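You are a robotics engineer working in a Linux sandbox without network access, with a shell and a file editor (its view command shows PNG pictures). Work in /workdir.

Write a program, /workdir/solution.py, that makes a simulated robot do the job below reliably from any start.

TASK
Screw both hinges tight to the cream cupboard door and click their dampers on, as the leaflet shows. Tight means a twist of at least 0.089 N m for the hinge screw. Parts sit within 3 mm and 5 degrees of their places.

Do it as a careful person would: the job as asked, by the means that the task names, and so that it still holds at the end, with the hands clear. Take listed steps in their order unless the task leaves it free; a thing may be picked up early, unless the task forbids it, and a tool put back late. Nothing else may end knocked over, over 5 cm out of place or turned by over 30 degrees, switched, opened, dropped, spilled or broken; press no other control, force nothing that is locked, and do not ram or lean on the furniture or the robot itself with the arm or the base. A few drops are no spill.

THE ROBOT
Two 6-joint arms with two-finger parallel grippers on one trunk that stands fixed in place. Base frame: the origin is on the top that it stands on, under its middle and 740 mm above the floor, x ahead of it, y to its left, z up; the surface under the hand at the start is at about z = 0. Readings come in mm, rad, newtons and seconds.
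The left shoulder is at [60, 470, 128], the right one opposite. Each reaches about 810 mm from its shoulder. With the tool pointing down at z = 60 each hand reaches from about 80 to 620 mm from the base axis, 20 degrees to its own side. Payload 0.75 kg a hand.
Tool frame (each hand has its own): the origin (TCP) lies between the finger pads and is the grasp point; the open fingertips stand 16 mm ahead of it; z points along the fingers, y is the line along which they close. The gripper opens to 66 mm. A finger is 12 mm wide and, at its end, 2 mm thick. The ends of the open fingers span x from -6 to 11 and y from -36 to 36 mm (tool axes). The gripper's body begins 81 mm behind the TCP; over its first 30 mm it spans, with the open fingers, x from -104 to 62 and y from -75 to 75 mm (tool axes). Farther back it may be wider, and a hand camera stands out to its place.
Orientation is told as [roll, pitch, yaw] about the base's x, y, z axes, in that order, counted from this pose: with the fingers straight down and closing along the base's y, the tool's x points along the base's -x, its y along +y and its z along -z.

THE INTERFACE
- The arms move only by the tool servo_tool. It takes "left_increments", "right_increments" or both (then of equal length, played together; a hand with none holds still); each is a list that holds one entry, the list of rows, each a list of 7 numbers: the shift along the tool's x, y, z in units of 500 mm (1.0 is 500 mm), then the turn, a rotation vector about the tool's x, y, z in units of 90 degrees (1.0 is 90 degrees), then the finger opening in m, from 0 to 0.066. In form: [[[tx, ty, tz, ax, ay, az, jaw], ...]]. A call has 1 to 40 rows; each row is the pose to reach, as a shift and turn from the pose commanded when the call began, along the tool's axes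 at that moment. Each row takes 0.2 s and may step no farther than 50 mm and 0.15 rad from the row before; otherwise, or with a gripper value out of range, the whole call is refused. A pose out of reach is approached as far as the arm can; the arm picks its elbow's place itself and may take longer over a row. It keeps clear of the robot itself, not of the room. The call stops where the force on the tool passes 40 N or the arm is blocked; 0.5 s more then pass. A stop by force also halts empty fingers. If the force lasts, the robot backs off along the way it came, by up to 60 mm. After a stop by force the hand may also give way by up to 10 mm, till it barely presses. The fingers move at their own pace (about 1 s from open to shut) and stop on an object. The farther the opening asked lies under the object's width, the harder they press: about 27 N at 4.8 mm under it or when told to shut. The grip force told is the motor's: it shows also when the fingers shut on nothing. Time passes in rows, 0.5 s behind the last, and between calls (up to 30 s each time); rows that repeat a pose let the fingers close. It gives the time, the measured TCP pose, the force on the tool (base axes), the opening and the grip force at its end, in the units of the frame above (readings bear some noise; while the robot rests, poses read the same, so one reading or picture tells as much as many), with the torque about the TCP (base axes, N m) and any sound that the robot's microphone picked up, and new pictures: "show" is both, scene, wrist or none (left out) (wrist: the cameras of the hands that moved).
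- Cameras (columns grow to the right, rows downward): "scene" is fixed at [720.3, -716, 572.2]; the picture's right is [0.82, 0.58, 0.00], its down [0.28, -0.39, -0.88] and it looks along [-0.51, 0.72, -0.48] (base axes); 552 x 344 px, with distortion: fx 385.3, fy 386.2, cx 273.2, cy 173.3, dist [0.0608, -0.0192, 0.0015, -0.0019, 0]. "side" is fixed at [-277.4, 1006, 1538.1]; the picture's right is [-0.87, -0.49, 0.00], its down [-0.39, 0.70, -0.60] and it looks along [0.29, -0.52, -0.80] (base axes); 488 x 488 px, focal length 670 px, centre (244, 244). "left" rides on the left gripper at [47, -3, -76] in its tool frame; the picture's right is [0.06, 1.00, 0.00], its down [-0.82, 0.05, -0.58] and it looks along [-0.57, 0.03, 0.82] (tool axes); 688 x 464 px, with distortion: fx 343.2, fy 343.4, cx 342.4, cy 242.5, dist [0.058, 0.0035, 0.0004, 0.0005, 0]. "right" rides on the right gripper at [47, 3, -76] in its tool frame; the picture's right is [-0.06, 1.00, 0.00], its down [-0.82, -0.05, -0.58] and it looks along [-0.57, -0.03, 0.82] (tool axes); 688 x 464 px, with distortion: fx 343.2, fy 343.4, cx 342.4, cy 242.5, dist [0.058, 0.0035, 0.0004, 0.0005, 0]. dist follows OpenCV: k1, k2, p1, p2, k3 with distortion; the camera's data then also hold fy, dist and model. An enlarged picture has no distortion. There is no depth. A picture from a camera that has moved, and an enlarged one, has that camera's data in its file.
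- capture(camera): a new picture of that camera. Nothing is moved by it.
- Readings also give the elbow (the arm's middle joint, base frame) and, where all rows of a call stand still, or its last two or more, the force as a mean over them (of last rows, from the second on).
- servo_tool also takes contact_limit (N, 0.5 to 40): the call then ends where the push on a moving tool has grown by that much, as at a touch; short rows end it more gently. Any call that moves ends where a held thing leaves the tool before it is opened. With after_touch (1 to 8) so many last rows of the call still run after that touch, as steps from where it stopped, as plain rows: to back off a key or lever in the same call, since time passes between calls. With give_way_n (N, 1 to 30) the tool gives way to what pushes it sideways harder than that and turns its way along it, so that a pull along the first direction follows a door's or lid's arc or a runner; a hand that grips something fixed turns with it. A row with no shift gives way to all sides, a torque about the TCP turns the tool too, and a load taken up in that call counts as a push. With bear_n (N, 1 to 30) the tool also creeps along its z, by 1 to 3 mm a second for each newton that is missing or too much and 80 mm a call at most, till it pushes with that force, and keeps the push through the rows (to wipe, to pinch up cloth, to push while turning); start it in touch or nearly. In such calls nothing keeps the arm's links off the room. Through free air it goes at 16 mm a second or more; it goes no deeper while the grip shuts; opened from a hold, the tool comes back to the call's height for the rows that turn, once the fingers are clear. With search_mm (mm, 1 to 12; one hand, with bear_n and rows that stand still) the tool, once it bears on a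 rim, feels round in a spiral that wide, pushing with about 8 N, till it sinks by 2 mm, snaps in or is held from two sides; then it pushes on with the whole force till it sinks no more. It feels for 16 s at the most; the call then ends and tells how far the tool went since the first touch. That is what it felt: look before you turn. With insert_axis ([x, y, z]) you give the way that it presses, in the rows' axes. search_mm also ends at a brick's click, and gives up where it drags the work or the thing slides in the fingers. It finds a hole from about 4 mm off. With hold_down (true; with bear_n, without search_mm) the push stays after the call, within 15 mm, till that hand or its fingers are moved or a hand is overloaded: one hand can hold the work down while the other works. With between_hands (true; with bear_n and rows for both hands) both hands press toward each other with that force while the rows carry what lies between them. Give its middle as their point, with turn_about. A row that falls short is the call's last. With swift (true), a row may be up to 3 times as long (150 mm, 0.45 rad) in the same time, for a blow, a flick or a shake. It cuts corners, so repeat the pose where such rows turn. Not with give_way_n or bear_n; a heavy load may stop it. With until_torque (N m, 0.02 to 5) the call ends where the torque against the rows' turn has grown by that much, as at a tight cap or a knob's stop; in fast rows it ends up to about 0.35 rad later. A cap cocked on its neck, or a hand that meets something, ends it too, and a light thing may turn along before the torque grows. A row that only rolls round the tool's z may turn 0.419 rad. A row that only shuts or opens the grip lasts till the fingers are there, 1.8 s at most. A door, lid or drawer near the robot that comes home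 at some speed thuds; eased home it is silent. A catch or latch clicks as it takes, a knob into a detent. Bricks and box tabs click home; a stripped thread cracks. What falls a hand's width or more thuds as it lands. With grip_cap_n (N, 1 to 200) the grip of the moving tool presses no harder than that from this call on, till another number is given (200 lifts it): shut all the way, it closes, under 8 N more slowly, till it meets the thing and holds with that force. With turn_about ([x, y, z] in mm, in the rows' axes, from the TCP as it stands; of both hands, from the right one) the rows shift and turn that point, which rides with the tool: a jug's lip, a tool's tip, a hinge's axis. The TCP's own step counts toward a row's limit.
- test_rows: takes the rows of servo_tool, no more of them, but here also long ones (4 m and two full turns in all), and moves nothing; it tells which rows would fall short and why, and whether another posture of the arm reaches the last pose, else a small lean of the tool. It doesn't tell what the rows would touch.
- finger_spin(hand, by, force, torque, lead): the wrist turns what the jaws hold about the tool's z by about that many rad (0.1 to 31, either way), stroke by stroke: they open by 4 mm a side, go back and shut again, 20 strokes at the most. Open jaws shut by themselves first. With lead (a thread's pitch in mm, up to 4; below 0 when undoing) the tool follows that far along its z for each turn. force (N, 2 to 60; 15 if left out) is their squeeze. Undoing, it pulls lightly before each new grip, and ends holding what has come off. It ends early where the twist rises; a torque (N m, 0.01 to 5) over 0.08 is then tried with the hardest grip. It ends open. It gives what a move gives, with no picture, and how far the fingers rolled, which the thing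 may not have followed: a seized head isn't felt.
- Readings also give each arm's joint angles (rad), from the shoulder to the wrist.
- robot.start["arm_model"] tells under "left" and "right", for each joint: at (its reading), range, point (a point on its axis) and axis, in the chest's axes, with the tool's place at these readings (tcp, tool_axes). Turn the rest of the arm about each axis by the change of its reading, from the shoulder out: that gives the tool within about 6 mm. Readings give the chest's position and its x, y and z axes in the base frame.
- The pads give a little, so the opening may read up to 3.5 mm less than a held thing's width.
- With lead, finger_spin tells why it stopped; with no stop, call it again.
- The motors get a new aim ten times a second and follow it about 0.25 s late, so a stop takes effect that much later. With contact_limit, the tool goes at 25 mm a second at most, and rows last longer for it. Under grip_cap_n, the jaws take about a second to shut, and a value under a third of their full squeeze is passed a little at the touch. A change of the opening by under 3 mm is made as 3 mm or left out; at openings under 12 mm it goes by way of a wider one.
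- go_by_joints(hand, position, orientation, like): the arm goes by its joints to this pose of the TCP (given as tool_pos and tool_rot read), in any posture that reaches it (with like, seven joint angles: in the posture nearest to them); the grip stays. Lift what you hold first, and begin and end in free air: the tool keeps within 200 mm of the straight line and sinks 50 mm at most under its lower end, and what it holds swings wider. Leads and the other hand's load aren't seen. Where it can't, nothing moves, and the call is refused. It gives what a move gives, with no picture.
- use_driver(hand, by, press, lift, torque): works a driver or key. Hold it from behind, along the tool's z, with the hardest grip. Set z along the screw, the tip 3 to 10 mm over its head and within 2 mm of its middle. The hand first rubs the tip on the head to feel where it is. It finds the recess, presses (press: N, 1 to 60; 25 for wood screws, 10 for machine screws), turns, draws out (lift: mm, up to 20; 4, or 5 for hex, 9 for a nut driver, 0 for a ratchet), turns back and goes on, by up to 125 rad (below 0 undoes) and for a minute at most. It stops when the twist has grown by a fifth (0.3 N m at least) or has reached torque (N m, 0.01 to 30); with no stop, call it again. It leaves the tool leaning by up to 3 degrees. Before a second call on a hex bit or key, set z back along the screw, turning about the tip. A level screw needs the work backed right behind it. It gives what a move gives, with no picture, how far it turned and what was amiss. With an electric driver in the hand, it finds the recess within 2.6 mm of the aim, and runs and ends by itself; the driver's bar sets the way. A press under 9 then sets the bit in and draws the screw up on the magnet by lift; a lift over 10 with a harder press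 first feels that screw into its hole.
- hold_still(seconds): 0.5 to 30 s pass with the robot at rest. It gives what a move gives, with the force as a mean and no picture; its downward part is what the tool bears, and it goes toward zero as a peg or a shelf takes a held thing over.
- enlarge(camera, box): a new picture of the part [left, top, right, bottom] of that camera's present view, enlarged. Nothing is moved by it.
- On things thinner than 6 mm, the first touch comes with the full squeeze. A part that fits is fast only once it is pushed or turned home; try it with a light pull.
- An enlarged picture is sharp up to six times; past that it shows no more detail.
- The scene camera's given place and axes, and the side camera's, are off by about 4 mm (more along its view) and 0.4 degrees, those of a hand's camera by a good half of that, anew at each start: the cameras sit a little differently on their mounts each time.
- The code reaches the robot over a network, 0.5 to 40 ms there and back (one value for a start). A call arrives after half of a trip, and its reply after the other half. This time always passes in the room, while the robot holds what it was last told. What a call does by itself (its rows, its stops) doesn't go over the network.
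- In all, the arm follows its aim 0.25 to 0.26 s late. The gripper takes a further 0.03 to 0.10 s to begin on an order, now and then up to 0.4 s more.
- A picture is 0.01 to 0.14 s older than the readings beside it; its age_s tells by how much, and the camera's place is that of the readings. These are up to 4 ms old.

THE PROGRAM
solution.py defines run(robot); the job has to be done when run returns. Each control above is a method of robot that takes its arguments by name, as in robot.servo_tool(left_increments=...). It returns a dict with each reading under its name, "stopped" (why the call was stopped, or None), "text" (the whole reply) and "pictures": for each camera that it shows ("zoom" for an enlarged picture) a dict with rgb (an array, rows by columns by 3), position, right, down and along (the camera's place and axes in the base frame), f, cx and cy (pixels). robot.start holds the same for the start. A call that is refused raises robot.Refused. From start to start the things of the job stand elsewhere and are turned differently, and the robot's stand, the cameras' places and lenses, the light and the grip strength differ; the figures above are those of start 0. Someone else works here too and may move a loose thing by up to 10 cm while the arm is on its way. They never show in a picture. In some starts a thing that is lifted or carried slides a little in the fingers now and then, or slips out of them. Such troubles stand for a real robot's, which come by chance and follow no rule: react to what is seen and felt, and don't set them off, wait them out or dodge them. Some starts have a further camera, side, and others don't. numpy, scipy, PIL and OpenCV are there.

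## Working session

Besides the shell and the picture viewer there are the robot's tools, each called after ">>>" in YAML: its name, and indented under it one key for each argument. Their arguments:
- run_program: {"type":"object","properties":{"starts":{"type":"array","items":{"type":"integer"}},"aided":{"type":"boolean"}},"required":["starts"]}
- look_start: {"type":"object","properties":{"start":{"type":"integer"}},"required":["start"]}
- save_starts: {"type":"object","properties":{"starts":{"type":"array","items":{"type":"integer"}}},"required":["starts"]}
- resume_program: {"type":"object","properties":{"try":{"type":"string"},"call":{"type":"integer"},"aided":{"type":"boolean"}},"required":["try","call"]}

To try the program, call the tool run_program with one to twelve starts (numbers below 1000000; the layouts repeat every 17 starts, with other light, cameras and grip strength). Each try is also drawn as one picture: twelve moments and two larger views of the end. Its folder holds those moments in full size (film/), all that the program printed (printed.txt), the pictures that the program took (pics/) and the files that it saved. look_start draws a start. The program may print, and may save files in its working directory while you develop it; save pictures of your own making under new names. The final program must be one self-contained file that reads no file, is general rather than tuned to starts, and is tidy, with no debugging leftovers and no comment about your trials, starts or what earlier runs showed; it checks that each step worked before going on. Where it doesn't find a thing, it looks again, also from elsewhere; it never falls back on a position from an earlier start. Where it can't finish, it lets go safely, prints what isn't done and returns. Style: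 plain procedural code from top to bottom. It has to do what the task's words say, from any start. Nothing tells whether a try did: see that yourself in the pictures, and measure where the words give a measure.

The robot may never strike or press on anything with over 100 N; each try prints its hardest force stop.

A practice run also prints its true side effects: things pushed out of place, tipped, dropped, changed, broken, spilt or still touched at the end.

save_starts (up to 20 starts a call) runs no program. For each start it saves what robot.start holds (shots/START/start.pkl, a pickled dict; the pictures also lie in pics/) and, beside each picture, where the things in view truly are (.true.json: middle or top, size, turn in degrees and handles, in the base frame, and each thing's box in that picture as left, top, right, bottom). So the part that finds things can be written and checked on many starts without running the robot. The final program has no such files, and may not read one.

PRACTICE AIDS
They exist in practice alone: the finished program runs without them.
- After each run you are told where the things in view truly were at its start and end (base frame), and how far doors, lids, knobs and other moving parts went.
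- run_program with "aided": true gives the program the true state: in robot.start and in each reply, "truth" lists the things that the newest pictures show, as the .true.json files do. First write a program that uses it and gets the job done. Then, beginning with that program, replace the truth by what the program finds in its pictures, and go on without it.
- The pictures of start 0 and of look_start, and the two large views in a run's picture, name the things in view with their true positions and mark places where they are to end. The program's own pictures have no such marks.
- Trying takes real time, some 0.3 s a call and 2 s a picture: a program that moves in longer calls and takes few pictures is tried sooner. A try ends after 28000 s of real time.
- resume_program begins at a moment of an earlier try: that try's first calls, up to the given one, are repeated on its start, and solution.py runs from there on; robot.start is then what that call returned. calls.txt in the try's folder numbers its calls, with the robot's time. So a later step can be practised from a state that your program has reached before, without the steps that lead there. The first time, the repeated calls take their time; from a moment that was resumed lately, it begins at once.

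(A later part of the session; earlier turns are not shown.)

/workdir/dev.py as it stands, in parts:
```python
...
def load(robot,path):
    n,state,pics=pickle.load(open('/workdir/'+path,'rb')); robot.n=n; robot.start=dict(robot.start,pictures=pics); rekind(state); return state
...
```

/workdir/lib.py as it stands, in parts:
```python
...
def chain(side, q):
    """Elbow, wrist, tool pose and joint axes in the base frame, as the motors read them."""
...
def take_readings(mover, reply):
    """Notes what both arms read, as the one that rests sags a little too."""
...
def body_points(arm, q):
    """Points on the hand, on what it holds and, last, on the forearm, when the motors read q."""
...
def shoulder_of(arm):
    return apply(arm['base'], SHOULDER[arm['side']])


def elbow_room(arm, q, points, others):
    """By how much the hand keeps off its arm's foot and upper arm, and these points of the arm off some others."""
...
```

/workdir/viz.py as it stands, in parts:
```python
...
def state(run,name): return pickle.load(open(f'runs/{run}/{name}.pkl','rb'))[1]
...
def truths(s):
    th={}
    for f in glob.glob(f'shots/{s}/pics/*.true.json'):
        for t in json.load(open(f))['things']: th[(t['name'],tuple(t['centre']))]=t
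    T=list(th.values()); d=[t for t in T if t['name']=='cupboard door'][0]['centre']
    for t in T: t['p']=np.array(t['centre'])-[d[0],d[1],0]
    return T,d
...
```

```bash
cd /workdir && cat src/f_survey.py; cat cards.py viz.py tr.sh
```

```text
# ---------------------------------------------------------------- getting to know the arms and the bench

SPARSE = (slice(2, None, 5), slice(2, None, 5))
COLOUR_HEIGHTS = {'metal': 5.0, 'orange': 12.0, 'green': 170.0, 'yellow': 150.0}


def chroma(picture):
    """For each pixel how much redder than green and how much greener than blue it is."""
    red, green, blue = np.log(blurred(picture['rgb'], 0.9) + 6).transpose(2, 0, 1)
    return np.dstack([red - green, green - blue])


def in_view(robot, arm, tool, points):
    """Which points the camera sees past the open fingers with the tool at this pose."""
    camera = tool @ arm['mount']
    pixels = project(robot.start['pictures'][arm['side']], points, camera)
    return ((points - camera[:3, 3]) @ camera[:3, 2] > 40) & (sample(arm['open view'], pixels) > 0.5)


def view_door(robot, arm):
    """Adds the present view of the door to the arm's calibration."""
    picture = look(robot, arm)
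    found = locate_camera(picture, len(arm['views']) < 4)
    if found is not None:
        arm['views'].append((arm['q'], *found))
        calibrate(arm)
        face = project(picture, grid(np.linspace(-70, 100, 12), np.linspace(-150, 150, 12), [DOOR_TOP]), found[0])
        arm['creams'].append(np.median(sample(chroma(picture), face[sample(picture['free'], face) > 0.5]), axis=0))


def calibrate_arm(robot, job, arm, count, distances, steepest):
    """Looks at the door from postures that differ as much as they can."""
    random, rim, tools = job['random'], door_edges()[0], []
    for _ in range(2500):
        target = np.array([random.uniform(-130, 0), random.uniform(-130, 130), DOOR_TOP])
        rotation = leaned(*random.uniform(-np.pi, np.pi, 2), random.uniform(0, steepest))
        tools.append(aimed(arm, target, rotation, random.uniform(*distances), random.uniform(0.1, 0.7)))
    tools = (tool for tool in tools if tool[2, 3] > 70 and in_view(robot, arm, tool, BORES).any()
             and in_view(robot, arm, tool, rim).mean() > 0.45)
    choices, visited = list(itertools.islice(viewpoints(job, arm, tools), 120)), [view[0] for view in arm['views']]
    wanted = len(arm['views']) + count
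    for _ in range(2 * count):
        if not choices or len(arm['views']) >= wanted:
            break
        novelty = [min([norm((q - old) * [3, 2, 1.5, 1.5, 1.5, 0.5]) for old in visited] + [9]) - 0.1 * effort(arm, q)
                   for q in choices]
        visited.append(choices.pop(np.argmax(novelty)))
        if travel(robot, job, arm, visited[-1]):
            view_door(robot, arm)


def lookout(arm, inward):
    """The joints with the hand high over the bench, and the arm turned toward the middle by an angle."""
    shoulder = SHOULDER[arm['side']]
    waist = -np.sign(shoulder[1]) * inward
    return backward(arm['side'], pose(shoulder * [1, 1, 0] + level(waist) * 410 + UP * 330, attitude(0.8 * waist, -0.05)))


def meet_door(robot, job):
    """Finds the door, which sets the work frame, and gets a first calibration of both arms from high up."""
    arms = list(job['arms'].values())
    for arm in arms:
        arm['open view'] = dress(robot.start['pictures'][arm['side']], arm)['free']
        swing(robot, arm, [lifted(arm, arm['q'], max(330 - tool_now(arm)[2, 3], 15))])
        synchronise(robot, arm)
        swing(robot, arm, [PARKED[1]])
    for arm in arms:
        for waist in (1.0, 0.7, 1.3):
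            swing(robot, arm, [lookout(arm, waist)])
            door = find_door(look(robot, arm))
            if door is not None:
                break
        swing(robot, arm, [PARKED[1]])
        if door is None:
            return False
        arm['first base'] = inverse(door)
    for arm in arms:
        arm['base'] = arm['first base']
    for arm in arms:
        calibrate_arm(robot, job, arm, 6, (380, 520), 0.7)
        park(robot, job, arm)
    return all(len(arm['views']) >= 3 for arm in arms)


def colour_masks(arm, picture):
    """The pixels that show bare table or door, and those of each colour of the things."""
    red, yellow = (chroma(picture) - np.median(arm['creams'], axis=0)).transpose(2, 0, 1)
    pixels = grid(*map(np.arange, red.shape), [0])[:, 1::-1]
    on_door = np.all(abs(on_plane(picture, pixels, DOOR_TOP)[:, :2]) < DOOR_HALF, axis=1).reshape(red.shape)
    bright = blurred(picture['rgb'][..., 1], 0.9) > 0.82 * cv2.medianBlur(picture['rgb'][..., 1].copy(), 31)
    cream = (np.hypot(red, 0.7 * yellow) < 0.06) & bright
    yellow = yellow - np.median(np.r_[yellow[(red > 0.14) & (red < 0.42)], 0])        # now counted from the table's
    grey = red < np.maximum(cv2.medianBlur(np.clip(500 * red, 0, 255).astype(np.uint8), 31) / 500 - 0.05, 0.06)
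    return {'bare': np.where(on_door, cream, ~grey & (red < 0.45) & (yellow < 0.03 + 0.1 * red)),
            'metal': grey & (red < 0.2) & (yellow < np.where(bright & on_door, 0.01, 0.04)),
            'orange': (red > 0.22) & (yellow > 0.17) & (yellow < 1.5 * red + 0.05),
            'green': (red < -0.15) & (yellow > 0.4 * red + 0.11), 'yellow': (red > 0) & (yellow > 0.3 + 0.7 * red)}


def note_picture(job, arm, picture):
    """Clears the cells of the map that the picture shows bare, and counts the colours over the others."""
    masks, eye = colour_masks(arm, picture), picture['pose'][:3, 3]

    def distances(mask, height):
        """For each cell how far it lies from the mask's edge, inside of it, as a share of the likely error."""
        points = CELLS + np.maximum(FLOOR, height)[..., None] * UP
        pixels, depth = project(picture, points), (points - eye) @ picture['pose'][:3, 2]
        inside = sample(cv2.distanceTransform(mask.astype(np.uint8), cv2.DIST_L2, 3), pixels)
        seen = (sample(picture['free'], pixels) > 0.9) & (depth > 40) & (norm((CELLS - eye)[..., :2], axis=-1) < 1.3 * eye[2])
        return inside * depth / picture['f'] / (2 + 0.005 * abs(depth)), seen

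    inside, seen = distances(masks['bare'] & (picture['free'] > 0.5), 2.0)
    job['occupied'] &= ~(seen & (inside > 1))
    job['sightings'] += seen
    for colour, height in COLOUR_HEIGHTS.items():
        outside, seen = distances(~masks[colour], height)
        job['votes'][colour] += seen * np.where(outside < 1, 1, -1)
    update_heights(job)


def survey(robot, job, arm, wanted):
    """Takes pictures till the wanted cells of the map are known to be bare or have been seen three times."""
    if not wanted.any():
        return
    arm['jaw'] = 66.0
    random, points = job['random'], CELLS[SPARSE]
    tools = (aimed(arm, target, leaned(*random.uniform(-np.pi, np.pi, 2), random.uniform(0, 0.6)),
                   random.uniform(290, 480), random.uniform(0.1, 0.6)) for target in random.choice(CELLS[wanted], 1500))
    choices = list(itertools.islice(viewpoints(job, arm, tools), 200))
    covers = [in_view(robot, arm, tool, points) & (norm((points - tool[:3, 3])[..., :2], axis=-1) < tool[2, 3] + 30)
              for tool in (tool_at(arm, q) for q in choices)]
    for _ in range(14):
        need = (wanted * job['occupied'] * np.maximum(1 - job['sightings'] / 3, 0) ** 1.5)[SPARSE]
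        gains = [need[cells].sum() / (1 + 0.06 * effort(arm, q)) for q, cells in zip(choices, covers)]
        if max(gains, default=0) < 0.005 * wanted[SPARSE].sum() + 1:
            break
        covers.pop(np.argmax(gains))
        if travel(robot, job, arm, choices.pop(np.argmax(gains))):
            note_picture(job, arm, look(robot, arm))


def survey_again(robot, job, wanted):
    """Forgets what lay on these cells, and has each arm look at those on its side."""
    wanted = wanted & job['bench']
    job['occupied'] |= wanted
    job['tried'] &= ~wanted
    for counts in [job['sightings'], *job['votes'].values()]:
        counts[wanted] = 0
    update_heights(job)
    for arm in job['arms'].values():
        other = arm['other']
        nearer = norm(CELLS - shoulder_of(arm), axis=-1) < norm(CELLS - shoulder_of(other), axis=-1) + 80
        if (nearer & wanted & job['occupied'] & (job['sightings'] < 2)).sum() > 200 and park(robot, job, other):
            survey(robot, job, arm, wanted & nearer)


def strongest(weights, size):
    """Where a patch of this size holds the most weight."""
    score = cv2.blur(weights.astype(np.float32), (int(size / CELL) | 1,) * 2)
    return CELLS[np.unravel_index(score.argmax(), score.shape)]


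def map_tall_things(job):
    """Takes wide things for tall ones, save for the arms' own feet, and guesses where the electric driver stands."""
    occupied = job['occupied'] & (FLOOR == 0)
    wide = occupied & (widened(widened(~occupied, 36) == 0, 48) > 0)
    job['tall'] = TALL * wide
    for arm in job['arms'].values():
        job['tall'][disc(shoulder_of(arm), 190)] = 0
        job['tall'][disc(shoulder_of(arm), 70)] = 200
        job['tall'][disc(arm['base'][:3, 3], 60)] = 80
        job['tall'][disc(arm['base'][:3, 3], 38)] = 1000
        job['bench'] &= ~disc(shoulder_of(arm), 120)
    green = strongest(job['votes']['green'] * occupied, 30)
    yellow = strongest(job['votes']['yellow'] * occupied * disc(green, 130), 18)
    job['driver'] = pose(green + UP * STANDING, about_z(heading(yellow - green) + np.pi / 2))
    door_rims = (widened(FLOOR, 10) > 0) & (widened(FLOOR == 0, 10) > 0) | disc(BORES[0], 31) | disc(BORES[1], 31)
    job['occupied'] &= ~door_rims
    job['bench'] &= (job['tall'] == 0) & ~wide & ~door_rims
    update_heights(job)


def map_tool_block(job, driver_height):
    """Enters the tool block in the map, with the electric driver and the hand driver that stands to its right."""
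    block = footprint(apply(job['driver'], grid([-35, 35], [-138, 52], [0])), 6)
    job['tall'] = np.where(block, BLOCK_TOP + 2, job['tall'] * (widened(block, 45) == 0))
    job['tall'][disc(apply(job['driver'], [0, -85, 0]), 24)] = 200
    job['tall'][disc(job['driver'][:3, 3], 34)] = driver_height
    job['bench'] &= ~block
    update_heights(job)


def locate_driver(robot, job):
    """Looks for the electric driver round where it is thought to stand. False if it doesn't show."""
    arm, target = job['arms']['right'], job['driver'][:3, 3] + UP * 30
    arm['jaw'] = 66.0
    set_calibration(arm, arm['fit'])
    frames = [job['driver'] @ pose(rotation=about_z(step * 0.15)) for step in range(-4, 5)]
    for q, _ in watch_posts(dict(job, tall=FLOOR), arm, target, (260, 340), (0.3, 0.8))[:4]:
        if travel(robot, job, arm, q):
            frame = match(green_only(look(robot, arm)), handle_model, frames, 110, 2.0, [8, 8, 0.3, 0, 0, 0.15], lying=True)
            if frame is not None:
                job['driver'] = frame
                map_tool_block(job, 230)
                return True
    return False


def new_job(robot):
    job = dict(arms=new_arms(robot.start), random=np.random.default_rng(1), home=None,
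               tall=np.full(FLOOR.shape, TALL), occupied=np.ones(FLOOR.shape, bool), sightings=np.zeros(FLOOR.shape),
               tried=np.zeros(FLOOR.shape, bool), votes={colour: np.zeros(FLOOR.shape) for colour in COLOUR_HEIGHTS})
    update_heights(job)
    return job


def get_ready(robot, job):
    """Calibrates the arms and maps the bench."""
    if not meet_door(robot, job):
        return False
    left, right = job['arms'].values()
    ahead, aside, _ = np.moveaxis(apply(inverse(left['base']), CELLS), -1, 0)
    job['bench'] = ((ahead > 30) & (ahead < 720) & (abs(aside) < 620)
                    & (disc(shoulder_of(left), 680) | disc(shoulder_of(right), 680) | (FLOOR > 0)))
    survey_again(robot, job, job['bench'])
    map_tall_things(job)
    park(robot, job, left)
    locate_driver(robot, job)
    for arm in (right, left):
        park(robot, job, arm['other'])
        calibrate_arm(robot, job, arm, 9, (170, 300), 0.85)
    return True


from viz import *
import sys,re
def cards(run,n0=0,n1=9999,tags=None,model='',w=330,draw=True):
    ims=[]
    for p in pics(run,tags):
        if n0<=p['n']<=n1 and 'fits' in p and re.match(model,p['fits'][0][0]):
            im=p['rgb'].copy(); t=''
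            for k,(name,q,F,F0) in enumerate(p['fits']):
                m=globals()[name]; P=apply(F,m(apply(inverse(F),p['pose'][:3,3]))[0]); t+=' %.2f'%q
                if draw: dots(p,P,((0,255,0),(255,255,0),(0,255,255))[k%3],im,1.1)
            im=cv2.resize(im,None,fx=w/im.shape[1],fy=w/im.shape[1],interpolation=cv2.INTER_AREA)
            cv2.putText(im,'%s %d %s %s'%(run[9:],p['n'],p['tag'][:8],t),(4,14),0,0.5,(255,0,0),1); ims.append(im)
    return ims
if __name__=='__main__':
    # cards.py cols width run:n0-n1:tags ...
    cols,w=int(sys.argv[1]),int(sys.argv[2]); ims=[]
    for a in sys.argv[3:]:
        f=a.split(':'); n=[int(x) for x in f[1].split('-')] if len(f)>1 and f[1] else [0,9999]
        ims+=cards(f[0],n[0],n[-1],f[2].split(',') if len(f)>2 and f[2] else None,f[3] if len(f)>3 else '',w)
    print(len(ims)); sheet(ims[:cols*int(1500/(w*0.68))],cols)
from lib import *
def unpack(p):
    if p['rgb'].ndim==3: return p
    rgb=cv2.imdecode(p['rgb'],1); return dict(p,rgb=rgb,free=np.unpackbits(p['free'])[:rgb.shape[0]*rgb.shape[1]].reshape(rgb.shape[:2]).astype(np.float32))
def pics(run,tag=None): return [unpack(p) for p in pickle.load(open(f'runs/{run}/pics.pkl','rb')) if tag is None or p['tag'] in (tag if isinstance(tag,(list,tuple)) else [tag])]
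def sheet(ims,cols=2,scale=1.,out='v/a.png'):
    ims=[cv2.resize(np.ascontiguousarray(i),None,fx=scale,fy=scale,interpolation=cv2.INTER_CUBIC if scale>1 else cv2.INTER_AREA) for i in ims]
    h=max(i.shape[0] for i in ims); w=max(i.shape[1] for i in ims); rows=(len(ims)+cols-1)//cols
    M=np.zeros((rows*h,cols*w,3),np.uint8)
    for k,i in enumerate(ims): M[k//cols*h:k//cols*h+i.shape[0],k%cols*w:k%cols*w+i.shape[1]]=i if i.ndim==3 else i[...,None]
    cv2.imwrite(out,M[...,::-1])
def dots(p,P,col=(0,255,0),im=None,r=1):
    im=p['rgb'].copy() if im is None else im
    for u in project(p,P).reshape(-1,2):
        if abs(u).max()<5000: cv2.circle(im,tuple((u*16).astype(int).tolist()),int(r*16),col,-1,cv2.LINE_AA,4)
    return im
def flat(p,F,x0,x1,y0,y1,s=8,g=10):
    xs=np.arange(x0,x1,1/s); ys=np.arange(y1,y0,-1/s); X,Y=np.meshgrid(xs,ys)
    im=np.ascontiguousarray(sample(p['rgb'],project(p,apply(F,np.stack([X,Y,0*X],-1)))))
    if g:
        for x in np.arange(np.ceil(x0/g)*g,x1,g):
            for y in np.arange(np.ceil(y0/g)*g,y1,g): cv2.drawMarker(im,(int(round((x-x0)*s)),int(round((y1-y)*s))),(0,255,0),cv2.MARKER_CROSS,15 if x==0 and y==0 else 5)
    return im
def tri(obs):
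    A=np.zeros((3,3));b=np.zeros(3);L=[]
    for p,u in obs:
        d=rays(p,u)[0]; d/=norm(d); M=np.eye(3)-np.outer(d,d); A+=M; b+=M@p['pose'][:3,3]; L.append((M,p['pose'][:3,3]))
    x=np.linalg.solve(A,b); return x,[round(norm(M@(x-o)),2) for M,o in L]
def state(run,name): return pickle.load(open(f'runs/{run}/{name}.pkl','rb'))[1]
def hmap(H):
    lv=np.digitize(H,[1,13,19,23,33,46,76,121,181,236]); pal=np.array([[0,0,0],[0,0,200],[60,60,60],[0,140,255],[0,220,220],[0,220,0],[200,220,0],[255,160,0],[255,60,0],[255,0,200],[255,255,255]],np.uint8)
    return pal[lv][::-1,::-1]
import json,glob
def truths(s):
    th={}
    for f in glob.glob(f'shots/{s}/pics/*.true.json'):
        for t in json.load(open(f))['things']: th[(t['name'],tuple(t['centre']))]=t
    T=list(th.values()); d=[t for t in T if t['name']=='cupboard door'][0]['centre']
    for t in T: t['p']=np.array(t['centre'])-[d[0],d[1],0]
    return T,d
def replay(run):
    j=state(run,'cal')
    for a in j['arms'].values(): calibrate(a)
    j.update(tall=np.full(FLOOR.shape, TALL), occupied=np.ones(FLOOR.shape, bool), sightings=np.zeros(FLOOR.shape),votes={colour: np.zeros(FLOOR.shape) for colour in COLOUR_HEIGHTS})
    left, right = j['arms'].values()
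    ahead, aside, _ = np.moveaxis(apply(inverse(left['base']), CELLS), -1, 0)
    j['bench'] = ((ahead > 30) & (ahead < 720) & (abs(aside) < 620) & (disc(shoulder_of(left), 680) | disc(shoulder_of(right), 680) | (FLOOR > 0)))
    for p in pics(run,'survey'):
        a=j['arms'][p['side']]; p['pose']=tool_at(a,p['q'])@a['mount']; note_picture(j,a,p)
    map_tall_things(j); return j
def vmap(j,T=()):
    im=hmap(j['heights'])[::-1,::-1]//2
    m=j['votes']['metal']*j['occupied']; o=j['votes']['orange']*j['occupied']
    im[m>0]=(200,200,0); im[m>1]=(255,255,255); im[o>0]=(255,0,0); im[~j['bench']]//=2
    im=np.ascontiguousarray(im)
    for t in T:
        if t['name']=='hinge screw': cv2.circle(im,tuple(int(v) for v in cell_of(t['p'])[::-1]),8,(0,255,0),1)
    return im[::-1,::-1]
# tr.sh run from to [width] [extra-exclude]
awk -F'[- ]' -v a=$2 -v b=$3 '$1>=a && $1<=b' runs/$1/trace.txt | grep -v -E "best_fit|hover|register|find_load|play in feed|post_watcher|sight_bit${5:+|$5}" | cut -c1-${4:-150}
```

```bash
cd /workdir && ls runs | tail -30 && sh tr.sh 055_start213 670 820 190 'play in pick' | head -70
```

```text
044_start4
044_start5
044_start6
045_start6
046_start6
047_start2
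048_start1
049_start0
050_start0
050_start13
050_start4
050_start7
050_start8
050_start9
051_start9
052_start9
053_start8
054_start8
055_start205
055_start206
055_start207
055_start209
055_start210
055_start213
055_start214
055_start215
055_start216
055_start218
055_start219
055_start220
671-672 find_handle <[ -13.6 -264.9  150.7] z[-0. -0.  1.]> [1.4  0.53 0.69] [ 0.02 -0.24  3.03] tool [ -13.51 -266.2   208.97]
673-675 bend_wrist True
675-675 hint damper [-21. 249.   0.]
677-677 relay_way 5.03 l <[-297.  129.    0.] z[0. 0. 1.]>
677-677 choose_way l None
679-686 pick l damper True [-18.61 239.21   0.11] w 22.20
686-686 relay_way 11.28 l <[-9. 90. 18.] z[0. 0. 1.]>
686-694 lay_down <[-9. 90. 18.] z[0. 0. 1.]>
694-694 choose_way r 0
697-704 pick r damper True [-9.79 89.93 15.82] w 22.20
710   play in set_in nose [-150.16  -99.36   31.46] tips [-157.81  -99.84   37.04] F (3.00 2.70 10.80) 
711   play in press_till_snap nose [-150.21  -99.2    31.43] tips [-157.86  -99.69   37.03] F (2.40 2.50 14.00) 
712   play in press_till_snap nose [-150.26  -99.29   31.41] tips [-157.9   -99.78   37.01] F (6.10 4.70 19.20) 
713   play in press_till_snap nose [-150.26  -99.29   31.41] tips [-157.9   -99.78   37.01] F (0.70 0.50 20.20) 
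714   play in press_till_snap nose [-150.26  -99.29   31.31] tips [-157.91  -99.78   36.91] F (5.20 4.80 23.30) 
706-714 set_in r True  
718-719 seen_near [-1.05  0.75  0.37 -0.03  0.06 -0.01]
722   play in click_damper_on nose  tips [-148.29  -99.58   50.64] F (1.70 1.10 9.60) 
723   play in press_till_snap nose  tips [-147.98  -99.68   50.21] F (1.60 2.30 14.70) 
724   play in press_till_snap nose  tips [-148.25  -99.76   49.92] F (1.70 1.80 20.10) 
725   play in press_till_snap nose  tips [-148.7  -100.03   49.11] F (-1.10 -1.30 21.80) snap
727-728 seen_near [-0.41  0.38 -1.11 -0.03  0.02 -0.01]
704-728 click_damper_on r True [-150.2 -100.    31.6] snap
728-728 hint damper [ 75. 366.   0.]
731-731 choose_way l 0
733-739 pick l damper True [ 75.37 362.05  -0.58] w 22.20
746   play in set_in nose [-150.42   99.71   35.54] tips [-150.64   99.78   40.68] F (1.00 -0.70 16.10) 
747   play in press_till_snap nose [-150.37   99.68   35.43] tips [-150.6    99.76   40.57] F (-1.00 3.00 18.40) 
748   play in press_till_snap nose [-151.23  100.4    30.16] tips [-151.45  100.47   35.3 ] F (-0.20 2.70 15.40) snap
741-748 set_in l True  snap
752-753 seen_near [-1.47 -1.22 -1.46 -0.13  0.03  0.  ]
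739-753 click_damper_on l False [-150.2  100.    31.6] snap
755-761 survey_again 
761-761 hint damper [-156.   63.    0.]
763-763 hint damper None
763-785 survey_again 
785-785 hint damper None
785-810 survey_again 
810-810 hint damper None
675-810 install damper left 1 t 1742.50
```

```bash
cd /workdir && python3 cards.py 4 380 055_start213:718-753:seen_near && grep -i -A12 "at the end\|side effect" runs/055_start213/printed.txt | head -20; grep -n "STOP" runs/055_start213/trace.txt
```

```text
3
389:491-492 play STOP r stopped in row 1 (right hand): the force on the tool passed its limit at 49 N (the readings are from after the stop); the commanded pose is now the measured one () [ -87.45 -447.91    3.39] 12.60
```

View /workdir/v/a.png

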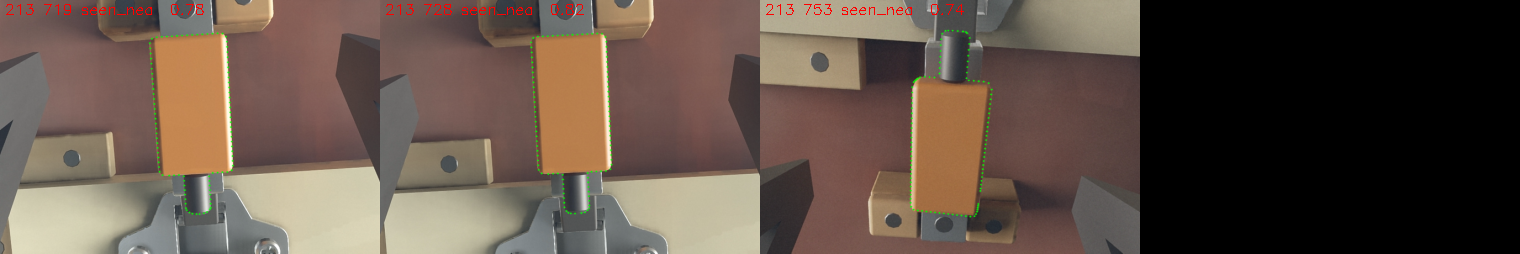

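```bash
cd /workdir && sh tr.sh 055_start213 478 505 190 | head -30; echo; sh tr.sh 055_start214 100 1031 130 'play in|draw_out|locate_bit|sight_screw' | head -150
```

```text
480-480 hint screw [ -87. -447.    0.]
484-484 relay_way 2.13 r <[-117.  -516.     4.4] z[0.93 0.34 0.16]>
484-484 choose_way r None
491   play in pick nose [ -75.64 -457.38    4.66] tips [ -86.87 -445.75    4.18] F (-11.30 1.80 24.70) 
491-492 play STOP r stopped in row 1 (right hand): the force on the tool passed its limit at 49 N (the readings are from after the stop); the commanded pose is now the measured one () [ -87.
486-496 pick r screw True [ -86.61 -448.02    5.21] w 7.80
496-496 relay_way 1.29 r <[-132.  -447.     4.4] z[-0.69 -0.71  0.16]>
496-505 lay_down <[-132.  -447.     4.4] z[-0.69 -0.71  0.16]>
505-505 choose_way r 0

122-122 hint hinge [219. 360.   0.]
124-124 relay_way 9.66 l <[-333.  249.   17.] z[-0.   -0.21  0.98]>
124-124 choose_way l 1
128-135 pick l hinge True [215.92 358.    17.49] w 16.20
137-140 set_in l True  
144-145 seen_near [-0.26  0.62  0.   -0.    0.    0.  ]
135-145 fit_hinge l True [-100.5  100.    20.8] 
145-145 hint hinge [-255.    3.    0.]
149-149 choose_way r 0
151-159 pick r hinge True [-246.07    8.98   17.02] w 16.20
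161-166 set_in r True  
170-171 seen_near [-0.16  0.12 -0.25 -0.    0.01  0.  ]
159-171 fit_hinge r True [-100.5 -100.    20.8] 
122-171 install hinge left 0 t 427.30
171-171 hint screw [-237. -417.    0.]
173-173 relay_way 13.38 r <[-252.  -315.     4.4] z[-0.23  0.96  0.16]>
173-173 choose_way r None
173-174 play STOP r None (right hand out of reach, approached as far as the arm can) [-237.11 -410.98   86.31] 66.10
173-174 travel FAILED r [ 0.62 -0.2   2.51 -0.2   1.26 -0.3 ] None
177-177 relay_way 18.90 r <[-156.  -429.     4.4] z[ 0.5  -0.85  0.16]>
177-177 choose_way r None
177-178 play STOP r None (right hand out of reach, approached as far as the arm can) [-237.49 -412.38   87.13] 66.10
177-178 travel FAILED r [ 0.64 -0.17  2.5  -0.21  1.28 -0.3 ] None
181-181 relay_way 24.76 r <[-255.  -315.     4.4] z[-0.18  0.97  0.16]>
181-181 choose_way r None
181-182 play STOP r None (right hand out of reach, approached as far as the arm can) [-237.52 -411.77   87.46] 66.10
181-182 travel FAILED r [ 0.62 -0.17  2.49 -0.2   1.29 -0.34] None
185-185 relay_way 30.49 r <[-177.  -432.     4.4] z[ 0.73 -0.66  0.16]>
185-185 choose_way r None
185-186 play STOP r None (right hand out of reach, approached as far as the arm can) [-237.22 -410.79   87.6 ] 66.10
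185-186 travel FAILED r [ 0.65 -0.18  2.5  -0.21  1.28 -0.28] None
189-189 relay_way 36.29 r <[-195.  -465.     4.4] z[ 0.89 -0.42  0.16]>
189-189 choose_way r None
189-190 play STOP r None (right hand out of reach, approached as far as the arm can) [-237.09 -411.89   87.65] 66.10
189-190 travel FAILED r [ 0.64 -0.17  2.5  -0.21  1.28 -0.29] None
193-193 relay_way 36.40 r <[-186.  -444.     4.4] z[ 0.81 -0.56  0.16]>
193-193 choose_way r None
193-194 play STOP r None (right hand out of reach, approached as far as the arm can) [-237.43 -411.11   85.15] 66.10
193-194 travel FAILED r [ 0.59 -0.17  2.49 -0.18  1.28 -0.4 ] None
197-197 relay_way 41.77 r <[-300.  -276.     4.4] z[-0.3   0.94  0.16]>
197-197 choose_way r None
197-198 play STOP r None (right hand out of reach, approached as far as the arm can) [-238.11 -410.91   89.36] 66.10
197-198 travel FAILED r [ 0.68 -0.19  2.51 -0.23  1.28 -0.22] None
201-201 relay_way 49.49 r <[-192.  -426.     4.4] z[ 0.89 -0.42  0.16]>
201-201 choose_way r None
201-202 play STOP r None (right hand out of reach, approached as far as the arm can) [-236.87 -411.21   87.23] 66.10
201-202 travel FAILED r [ 0.65 -0.21  2.52 -0.21  1.25 -0.26] None
205-205 relay_way 57.83 r <[-255.  -297.     4.4] z[-0.64  0.75  0.16]>
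205-205 choose_way r None
205-206 play STOP r None (right hand out of reach, approached as far as the arm can) [-237.45 -411.51   87.65] 66.10
205-206 travel FAILED r [ 0.65 -0.18  2.5  -0.22  1.28 -0.28] None
209-209 relay_way 55.18 r <[-279.  -297.     4.4] z[-0.01  0.99  0.16]>
209-209 choose_way r None
209-210 play STOP r None (right hand out of reach, approached as far as the arm can) [-236.86 -410.04   84.64] 66.10
209-210 travel FAILED r [ 0.58 -0.22  2.51 -0.17  1.25 -0.36] None
213-213 relay_way 68.01 r <[-153.  -426.     4.4] z[ 0.26 -0.95  0.16]>
213-213 choose_way r None
213-214 play STOP r None (right hand out of reach, approached as far as the arm can) [-237.22 -410.92   86.61] 66.10
213-214 travel FAILED r [ 0.62 -0.17  2.49 -0.2   1.28 -0.33] None
215-216 play STOP r None (right hand out of reach, approached as far as the arm can) [-234.16 -408.76   85.  ] 66.10
214-216 travel FAILED r [ 0.7  -0.25  2.42 -0.24  1.42 -0.29] None
218-224 survey_again 
224-224 hint screw [-351. -264.    0.]
226-226 relay_way 1.77 r <[-369.  -201.     4.4] z[-0.56 -0.81  0.16]>
226-226 choose_way r None
228-235 pick r screw True [-348.88 -266.43    5.44] w 7.80
235-235 relay_way 1.71 r <[-375.  -153.     4.4] z[0.83 0.54 0.16]>
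235-242 lay_down <[-375.  -153.     4.4] z[0.83 0.54 0.16]>
242-242 choose_way r 0
245-253 pick r screw True [-375.   -150.35    3.89] w 7.80
256-283 push_screw_in r True [-94.5 -76.   30.6] 
253-288 start_screw r True [-94.5 -76.   30.6] 
288-288 hint screw [-114. -240.    0.]
292-292 choose_way r 0
294-294 choose_way r 0
296-302 pick r screw True [-111.28 -240.34    5.33] w 7.80
304-326 push_screw_in r True [ -94.5 -124.    30.6] 
302-331 start_screw r True [ -94.5 -124.    30.6] 
331-331 hint screw [-237. -414.    0.]
334-334 relay_way 62.85 r <[-261.  -321.     4.4] z[-0.18  0.97  0.16]>
334-334 choose_way r None
334-335 play STOP r None (right hand out of reach, approached as far as the arm can) [-237.2  -412.02   87.74] 65.50
334-335 travel FAILED r [ 0.63 -0.27  2.55 -0.21  1.22 -0.27] None
338-338 relay_way 79.00 r <[-186.  -429.     4.4] z[ 0.77 -0.62  0.16]>
338-338 choose_way r None
338-339 play STOP r None (right hand out of reach, approached as far as the arm can) [-236.85 -411.12   86.94] 65.50
338-339 travel FAILED r [ 0.64 -0.17  2.5  -0.21  1.28 -0.3 ] None
342-342 relay_way 83.31 r <[-258.  -258.     4.4] z[-0.47  0.87  0.16]>
342-342 choose_way r None
342-343 play STOP r None (right hand out of reach, approached as far as the arm can) [-236.32 -411.47   86.26] 65.50
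342-343 travel FAILED r [ 0.62 -0.17  2.49 -0.2   1.29 -0.34] None
346-346 relay_way 90.44 r <[-192.  -453.     4.4] z[ 0.8  -0.58  0.16]>
346-346 choose_way r None
346-347 play STOP r None (right hand out of reach, approached as far as the arm can) [-237.2  -411.18   87.05] 65.50
346-347 travel FAILED r [ 0.64 -0.17  2.5  -0.21  1.28 -0.3 ] None
350-350 relay_way 91.47 r <[-204.  -492.     4.4] z[ 0.99 -0.05  0.16]>
350-350 choose_way r None
350-351 play STOP r None (right hand out of reach, approached as far as the arm can) [-237.75 -411.63   86.05] 65.50
350-351 travel FAILED r [ 0.6  -0.22  2.52 -0.18  1.25 -0.34] None
354-354 relay_way 96.29 r <[-210.  -492.     4.4] z[ 0.98 -0.07  0.16]>
354-354 choose_way r None
354-355 play STOP r None (right hand out of reach, approached as far as the arm can) [-238.39 -410.87   88.37] 65.50
354-355 travel FAILED r [ 0.66 -0.18  2.5  -0.22  1.28 -0.25] None
358-358 relay_way 69.48 r <[-201.  -471.     4.4] z[ 0.99 -0.05  0.16]>
358-358 choose_way r None
358-359 play STOP r None (right hand out of reach, approached as far as the arm can) [-238.08 -411.63   89.26] 65.50
358-359 travel FAILED r [ 0.67 -0.29  2.57 -0.23  1.21 -0.2 ] None
362-362 relay_way inf None None
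362-362 choose_way None None
362-362 hint screw [-183. -159.    0.]
364-364 choose_way r 0
366-376 pick r screw False [-187.35 -159.56    5.86] w 66.10
378-384 survey_again 
384-384 hint screw [-186. -195.    0.]
386-386 relay_way 2.24 r <[-249.  -243.     4.4] z[-0.47  0.87  0.16]>
386-386 choose_way r None
388-396 pick r screw True [-187.16 -194.23    5.32] w 7.80
396-396 relay_way 1.32 r <[-225.  -153.     4.4] z[-0.97 -0.16  0.16]>
396-403 lay_down <[-225.  -153.     4.4] z[-0.97 -0.16  0.16]>
403-403 choose_way r 0
406-414 pick r screw True [-226.24 -153.92    4.39] w 7.80
416-466 push_screw_in r True [-94.5 124.   30.6] 
414-471 start_screw r False [-94.5 124.   30.6] 
474-474 choose_way l 0
478-478 relay_way inf None None
478-478 choose_way None None
478-478 hint screw [ 12. 255.   0.]
480-480 hint screw [-111.  261.    0.]
482-482 hint screw [ -3. 213.   0.]
484-484 hint screw [-171. -537.    0.]
487-487 hint screw [  9. 222.   0.]
490-490 hint screw [-237. -429.    0.]
493-493 relay_way 16.92 r <[-183.  -483.     4.4] z[ 0.87 -0.47  0.16]>
493-493 choose_way r None
493-494 play STOP r None (right hand out of reach, approached as far as the arm can) [-237.91 -409.74   80.15] 66.10
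493-494 travel FAILED r [ 0.34 -0.3   2.54 -0.02  1.2  -0.78] None
497-497 relay_way 93.44 r <[-186.  -453.     4.4] z[ 0.97 -0.16  0.16]>
497-497 choose_way r None
497-498 play STOP r None (right hand out of reach, approached as far as the arm can) [-238.55 -411.47   90.76] 66.10
497-498 travel FAILED r [ 0.7  -0.22  2.53 -0.24  1.25 -0.22] None
501-501 relay_way inf None None
501-501 choose_way None None
501-501 hint screw [-33. 219.   0.]
504-504 hint screw [-144. -525.    0.]
507-507 hint screw [-18. 213.   0.]
510-510 hint screw [-180.  -75.    0.]
513-513 hint screw [-225. -291.    0.]
515-515 hint screw [-144. -252.    0.]
517-517 hint screw [-42. 231.   0.]
520-520 hint screw [-96. 258.   0.]
```

```bash
cd /workdir && sh tr.sh 055_start214 520 1031 130 'play in|draw_out|locate_bit|sight_screw|hint' | grep -v -E "relay_way|STOP r None" | head -70; cat > t.py <<'E'
from viz import *
for s in range(100,117):
    try: T,d=truths(s)
    except Exception as e: print(s,'none'); continue
    sc=[t['centre'] for t in T if t['name']=='hinge screw']
    print(s%17,d[1],[(tuple(c[:2]),c[2],int(min(np.hypot(c[0]-60,abs(c[1])-470),999))) for c in sc])
E
python3 t.py; ls runs/055_start214
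```

```text
522-545 survey_again 
547-547 choose_way None None
551-551 choose_way None None
570-597 survey_again 
599-599 choose_way r None
599-600 travel FAILED r [ 0.56 -0.18  2.49 -0.16  1.27 -0.44] None
603-604 bend_wrist True
604-606 locate_driver True
606-608 bend_wrist True
610-611 find_handle <[  31.3 -301.8  148.7] z[0.   0.01 1.  ]> [-0.78 -0.79 -0.24] [-0.37  0.02  1.43] tool [  32.6  -301.12  204.
603-616 take_driver True
616-666 drive_screw True
666-693 drive_screw True
713-714 find_handle <[  30.4 -300.9  151.4] z[-0.  0.  1.]> [-0.84  0.91  1.41] [-0.09 -0.09 -0.29] tool [  31.29 -302.83  212.59]
715-717 bend_wrist True
693-717 return_driver True
721-721 choose_way None None
742-765 survey_again 
767-767 choose_way r None
767-768 travel FAILED r [ 0.62 -0.22  2.52 -0.2   1.25 -0.35] None
771-771 choose_way None None
783-783 choose_way r None
783-784 travel FAILED r [ 0.67 -0.24  2.54 -0.23  1.24 -0.28] None
787-787 choose_way r None
787-788 travel FAILED r [ 0.66 -0.18  2.5  -0.22  1.28 -0.27] None
791-791 choose_way None None
815-839 survey_again 
849-849 choose_way r None
849-850 travel FAILED r [ 0.65 -0.18  2.5  -0.22  1.28 -0.27] None
853-853 choose_way r None
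853-854 travel FAILED r [ 0.62 -0.18  2.5  -0.2   1.28 -0.33] None
857-857 choose_way None None
870-870 choose_way None None
886-911 survey_again 
913-913 choose_way r None
913-914 travel FAILED r [ 0.58 -0.25  2.53 -0.17  1.23 -0.39] None
917-917 choose_way r None
917-918 travel FAILED r [ 0.66 -0.19  2.51 -0.22  1.27 -0.25] None
921-921 choose_way r None
921-922 travel FAILED r [ 0.61 -0.16  2.49 -0.19  1.29 -0.35] None
925-925 choose_way r None
925-926 travel FAILED r [ 0.65 -0.18  2.5  -0.21  1.28 -0.28] None
929-929 choose_way r None
929-930 travel FAILED r [ 0.64 -0.17  2.49 -0.21  1.29 -0.3 ] None
933-933 choose_way r None
933-934 travel FAILED r [ 0.66 -0.18  2.5  -0.23  1.28 -0.25] None
937-937 choose_way r None
937-938 travel FAILED r [ 0.67 -0.18  2.5  -0.23  1.28 -0.25] None
941-941 choose_way r None
941-942 travel FAILED r [ 0.7  -0.19  2.52 -0.25  1.27 -0.17] None
945-945 choose_way r None
945-946 travel FAILED r [ 0.64 -0.17  2.49 -0.21  1.29 -0.3 ] None
949-949 choose_way r None
949-950 travel FAILED r [ 0.66 -0.18  2.5  -0.22  1.28 -0.27] None
717-953 install screw left 2 t 2004.00
956-956 choose_way l None
958-964 pick l damper True [-104.35  290.51    0.54] w 22.30
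964-971 lay_down <[-258.  132.    0.] z[0. 0. 1.]>
971-971 choose_way r 0
976-984 pick r damper True [-256.85  132.16    0.16] w 22.30
987-996 set_in r True  snap
1000-1001 seen_near [ 0.04 -0.34 -0.42  0.02 -0.03  0.  ]
984-1001 click_damper_on r True [-150.2 -100.    31.6] snap
1005-1005 choose_way l 0
1008-1015 pick l damper True [-15.32 241.64   0.  ] w 22.30
1017-1026 set_in l True  snap
1030-1031 seen_near [ 0.19 -0.29 -0.73 -0.01 -0.02 -0.  ]
1015-1031 click_damper_on l True [-150.2  100.    31.6] snap
953-1031 install damper left 0 t 2143.20
15 -20.0 [((319.0, -503.0), 3.0, 261), ((220.0, -352.0), 3.0, 198), ((198.0, -255.0), 3.0, 255), ((283.0, -136.0), 3.0, 401)]
16 -20.0 [((166.0, -133.0), 3.0, 353), ((145.0, -90.0), 3.0, 389), ((285.0, -199.0), 9.0, 352), ((227.0, -191.0), 3.0, 325)]
0 80.0 [((259.0, 43.0), 3.0, 471)]
1 -20.0 [((192.0, -305.0), 3.0, 211), ((318.0, -244.0), 3.0, 342), ((207.0, -244.0), 3.0, 269), ((137.0, -145.0), 3.0, 333)]
2 -20.0 [((259.0, -32.0), 3.0, 481), ((412.0, -505.0), 3.0, 353)]
3 -70.0 [((394.0, -545.0), 3.0, 342), ((307.0, -385.0), 3.0, 261), ((91.0, -150.0), 3.0, 321)]
4 -20.0 [((276.0, -57.0), 3.0, 466)]
5 -20.0 [((195.0, -422.0), 3.0, 143), ((134.0, -54.0), 3.0, 422), ((270.0, -429.0), 3.0, 213), ((257.0, -192.0), 3.0, 340)]
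6 30.0 [((284.0, -38.0), 4.0, 486)]
7 -20.0 [((415.0, -276.0), 3.0, 404), ((182.0, -92.0), 3.0, 397), ((123.0, -162.0), 3.0, 314)]
8 -20.0 [((132.0, -141.0), 3.0, 336), ((209.0, -178.0), 3.0, 327), ((139.0, -82.0), 3.0, 395)]
9 -20.0 [((143.0, -173.0), 3.0, 308), ((192.0, -168.0), 3.0, 329), ((313.0, -326.0), 3.0, 291), ((347.0, -470.0), 3.0, 287)]
10 -20.0 [((315.0, -264.0), 3.0, 327)]
11 30.0 [((328.0, -209.0), 3.0, 374)]
12 -20.0 []
13 -20.0 [((374.0, -273.0), 3.0, 370), ((315.0, -367.0), 3.0, 275)]
14 -70.0 [((314.0, -313.0), 3.0, 298), ((233.0, -42.0), 3.0, 461)]
cal.pkl
calls.txt
dampers.pkl
driven.pkl
film
film.png
hinges.pkl
log.pkl
pics
pics.pkl
printed.txt
screws.pkl
solution.py
trace.txt
```

```bash
cd /workdir && cat > t.py <<'E'
from viz import *
for run in sorted(glob.glob('runs/055_*'))+sorted(glob.glob('runs/050_*')):
    L=pickle.load(open(run+'/log.pkl','rb')); seen={}
    for n,nm,k,r in L:
        if n>125: break
        for t in r.get('truth') or []:
            if t['name'] in('hinge screw','hinge','damper') or 'damper' in t['name'] or 'hinge' in t['name']: seen.setdefault(t['name'],set()).add(tuple(int(round(v/2)*2) for v in t['centre']))
    s=int(run.split('start')[1])
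    print(s,s%17,' | '.join(' '.join('%d,%d%s(%d)'%(c[0],c[1],'' if c[2]<6 or k!='hinge screw' else ',z%d'%c[2],np.hypot(c[0]-60,abs(c[1])-470)) for c in sorted(v)) for k,v in sorted(seen.items()) if k=='hinge screw'))
E
python3 t.py; python3 cards.py 5 300 055_start214:171-178 055_start214:471-479 055_start214:466-471
```

```text
205 1 136,-144(334) 192,-304(212) 208,-244(270) 318,-244(342)
206 2 142,-120(359) 188,-404(144) 260,-32(481) 412,-506(353)
207 3 92,-150(321) 246,-56(453) 308,-384(262) 394,-544(342)
209 5 134,-54(422) 196,-422(144) 256,-192(340) 270,-428(214)
210 6 88,-168(303) 176,-38(447) 216,-134(370) 284,-38(486)
213 9 144,-172(309) 192,-168(329) 312,-326(290) 348,-470(288)
214 10 76,-284(186) 194,-438(137) 248,-184(342) 316,-264(328)
215 11 146,-38(440) 176,-88(399) 208,-152(350) 328,-208(374)
216 12 144,-348(148) 172,-64(421) 196,-344(185) 206,-140(360)
218 14 138,-100(378) 214,-94(406) 232,-42(461) 314,-312(299)
219 15 198,-256(254) 220,-352(198) 284,-136(402) 320,-504(262)
220 16 144,-90(389) 166,-132(354) 228,-192(324) 284,-200,z8(350)
0 0 124,-124(351) 132,-232(248) 176,-354(164) 260,44(470)
13 13 132,-362(129) 160,-216(272) 316,-368(275) 374,-272(371)
4 4 156,-214(273) 200,-426(146) 248,-14(493) 276,-56(466)
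7 7 124,-162(314) 176,36(449) 182,-92(397) 416,-276(405)
8 8 132,-140(337) 140,-82(396) 208,-178(327) 220,-428(165)
9 9 144,-172(309) 192,-168(329) 312,-326(290) 348,-470(288)
8
```

View /workdir/v/a.png

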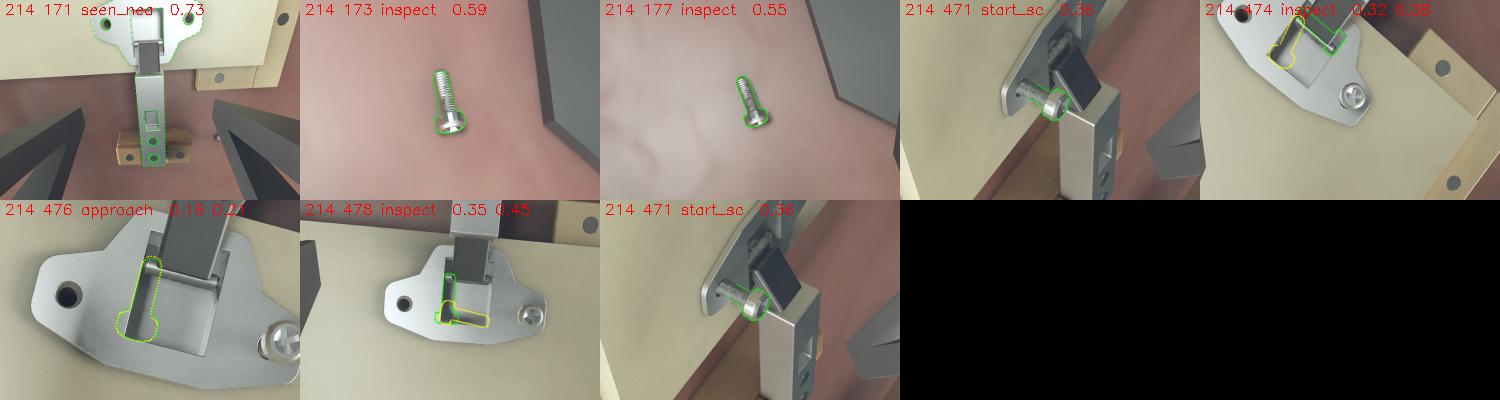

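```bash
cd /workdir && cat > t.py <<'E'
from viz import *
run='055_start214'
L=pickle.load(open(f'runs/{run}/log.pkl','rb'))
j=state(run,'hinges'); a=j['arms']['right']
for n,nm,k,r in L:
    if n in (174,216,494):
        print({x:y for x,y in r.items() if 'reach' in x or x=='text'})
        take_readings(a,r); q=a['q']; print(q, elbow_room(a,q,body_points(a,q),shoulder_of(a['other'])[None]), chain('right',q)[1], chain('right',q)[2])
for q in ([0.62,-0.2,2.51,-0.2,1.26,-0.3],[0.34,-0.3,2.54,-0.02,1.2,-0.78]):
    q=np.array(q); print(q, elbow_room(a,q,body_points(a,q),shoulder_of(a['other'])[None]), chain('right',q)[1],chain('right',q)[2])
E
python3 t.py; grep -E "^17[1-3].*screw_model" runs/055_start214/trace.txt; grep -c "out of reach" runs/05[05]*/trace.txt
```

```text
{'text': "time: 436.2\nleft_tool_pos: [306.8, 470.4, 340.2]\nleft_tool_rot: [-0.004, -0.298, 0.014]\nleft_ft_force: [0.9, -1.2, 0.3]\nleft_moment: [-0.01, 0.01, -0.02]\nleft_grip_width: 66.1\nleft_gripper_force: 0.0\nleft_joint angles: [-0.002, -0.496, 0.0, 1.688, 0.0, 1.653, 0.01]\nleft_elbow: [-30.1, 469.9, 420.0]\nright_tool_pos: [195.8, -419.6, 97.9]\nright_tool_rot: [-0.017, 0.461, 1.023]\nright_ft_force: [0.8, 1.7, 3.9]\nright_moment: [-0.04, 0.18, 0.05]\nright_grip_width: 66.1\nright_gripper_force: 0.1\nright_joint angles: [0.62, -0.316, 0.0, 2.429, -0.194, 1.454, -0.344]\nright_elbow: [30.1, -490.9, 432.1]\nright hand out of reach, approached as far as the arm can: row 9 (row 9: the arm would meet the robot's body; short by 6.0 mm and 0.0 rad)\nright joints allow a turn about the tool's z of: [0.0, -2.618]\nchest position: [-0.0, -0.0, 128.0]\nchest axes: [[1.0, 0.0, 0.0], [0.0, 1.0, 0.0], [0.0, 0.0, 1.0]]", 'right hand out of reach, approached as far as the arm can': "row 9 (row 9: the arm would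 meet the robot's body; short by 6.0 mm and 0.0 rad)"}
[ 0.62 -0.32  2.43 -0.19  1.45 -0.34] [  0.34  50.36 733.69] [ 239.18 -341.97  276.82] [[  -0.47   -0.86   -0.22  195.8 ]
 [  -0.76    0.51   -0.39 -419.6 ]
 [   0.44   -0.02   -0.9    97.9 ]
 [   0.      0.      0.      1.  ]]
{'text': "time: 482.0\nleft_tool_pos: [306.6, 470.7, 340.4]\nleft_tool_rot: [-0.004, -0.298, 0.014]\nleft_ft_force: [-0.1, 0.2, 1.0]\nleft_moment: [-0.01, 0.03, -0.01]\nleft_grip_width: 66.1\nleft_gripper_force: 0.1\nleft_joint angles: [-0.003, -0.497, 0.0, 1.688, 0.0, 1.653, 0.01]\nleft_elbow: [-31.0, 469.8, 419.9]\nright_tool_pos: [198.6, -416.8, 96.2]\nright_tool_rot: [-0.017, 0.487, 1.054]\nright_ft_force: [1.4, -0.1, 3.5]\nright_moment: [-0.03, 0.18, 0.02]\nright_grip_width: 66.1\nright_gripper_force: 0.0\nright_joint angles: [0.644, -0.283, 0.0, 2.417, -0.206, 1.457, -0.346]\nright_elbow: [38.9, -485.9, 433.0]\nright hand out of reach, approached as far as the arm can: row 1 (row 1: the arm would meet the robot's body; short by 5.0 mm and 0.035 rad)\nright joints allow a turn about the tool's z of: [3.316, -2.618]\nchest position: [-0.0, -0.0, 128.0]\nchest axes: [[1.0, 0.0, 0.0], [0.0, 1.0, 0.0], [0.0, 0.0, 1.0]]", 'right hand out of reach, approached as far as the arm can': "row 1 (row 1: the arm would meet the robot's body; short by 5.0 mm and 0.035 rad)"}
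[ 0.64 -0.28  2.42 -0.21  1.46 -0.35] [  2.1   53.72 727.84] [ 241.84 -333.84  272.75] [[  -0.44   -0.87   -0.22  198.6 ]
 [  -0.77    0.49   -0.42 -416.8 ]
 [   0.47   -0.02   -0.88   96.2 ]
 [   0.      0.      0.      1.  ]]
{'text': "time: 975.1\nleft_tool_pos: [309.2, 470.2, 341.4]\nleft_tool_rot: [-0.002, -0.299, 0.002]\nleft_ft_force: [3.7, -1.4, 2.6]\nleft_moment: [-0.05, -0.09, 0.04]\nleft_grip_width: 66.1\nleft_gripper_force: 0.1\nleft_joint angles: [-0.003, -0.487, 0.0, 1.679, 0.003, 1.653, -0.003]\nleft_elbow: [-27.9, 470.1, 421.1]\nright_tool_pos: [197.3, -425.2, 93.5]\nright_tool_rot: [0.211, 0.223, 1.143]\nright_ft_force: [1.1, 0.4, 4.3]\nright_moment: [-0.02, 0.16, -0.12]\nright_grip_width: 66.1\nright_gripper_force: 0.0\nright_joint angles: [0.333, -0.387, 0.0, 2.461, -0.014, 1.374, -0.782]\nright_elbow: [5.1, -489.0, 428.0]\nright hand out of reach, approached as far as the arm can: row 11 (row 11: the arm would meet the robot's body; short by 20.0 mm and 0.0 rad)\nright joints allow a turn about the tool's z of: [3.84, -2.269]\nchest position: [-0.0, -0.0, 128.0]\nchest axes: [[1.0, 0.0, 0.0], [0.0, 1.0, 0.0], [0.0, 0.0, 1.0]]", 'right hand out of reach, approached as far as the arm can': "row 11 (row 11: the arm would meet the robot's body; short by 20.0 mm and 0.0 rad)"}
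[ 0.33 -0.39  2.46 -0.01  1.38 -0.78] [ -1.39  47.9  759.27] [ 253.3  -403.25  284.03] [[  -0.4    -0.87   -0.28  197.3 ]
 [  -0.89    0.45   -0.11 -425.2 ]
 [   0.22    0.2    -0.95   93.5 ]
 [   0.      0.      0.      1.  ]]
[ 0.62 -0.2   2.51 -0.2   1.26 -0.3 ] [-10.06  55.35 733.99] [ 239.39 -341.93  231.73] [[  -0.47   -0.86   -0.22  195.88]
 [  -0.76    0.52   -0.39 -419.43]
 [   0.44   -0.02   -0.9    52.79]
 [   0.      0.      0.      1.  ]]
[ 0.34 -0.3   2.54 -0.02  1.2  -0.78] [-13.88  42.48 756.13] [ 251.83 -402.14  246.08] [[  -0.4    -0.88   -0.27  197.72]
 [  -0.89    0.44   -0.12 -425.23]
 [   0.22    0.2    -0.96   55.14]
 [   0.      0.      0.      1.  ]]
173-173 best_fit screw_model q 0.59 <[-237.1 -412.3    4.1] z[-0.02  0.96  0.27]> d 
runs/050_start0/trace.txt:0
runs/050_start13/trace.txt:0
runs/050_start4/trace.txt:0
runs/050_start7/trace.txt:0
runs/050_start8/trace.txt:0
runs/050_start9/trace.txt:0
runs/055_start205/trace.txt:0
runs/055_start206/trace.txt:0
runs/055_start207/trace.txt:0
runs/055_start209/trace.txt:0
runs/055_start210/trace.txt:0
runs/055_start213/trace.txt:0
runs/055_start214/trace.txt:37
runs/055_start215/trace.txt:0
runs/055_start216/trace.txt:0
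runs/055_start218/trace.txt:0
runs/055_start219/trace.txt:0
runs/055_start220/trace.txt:0
```

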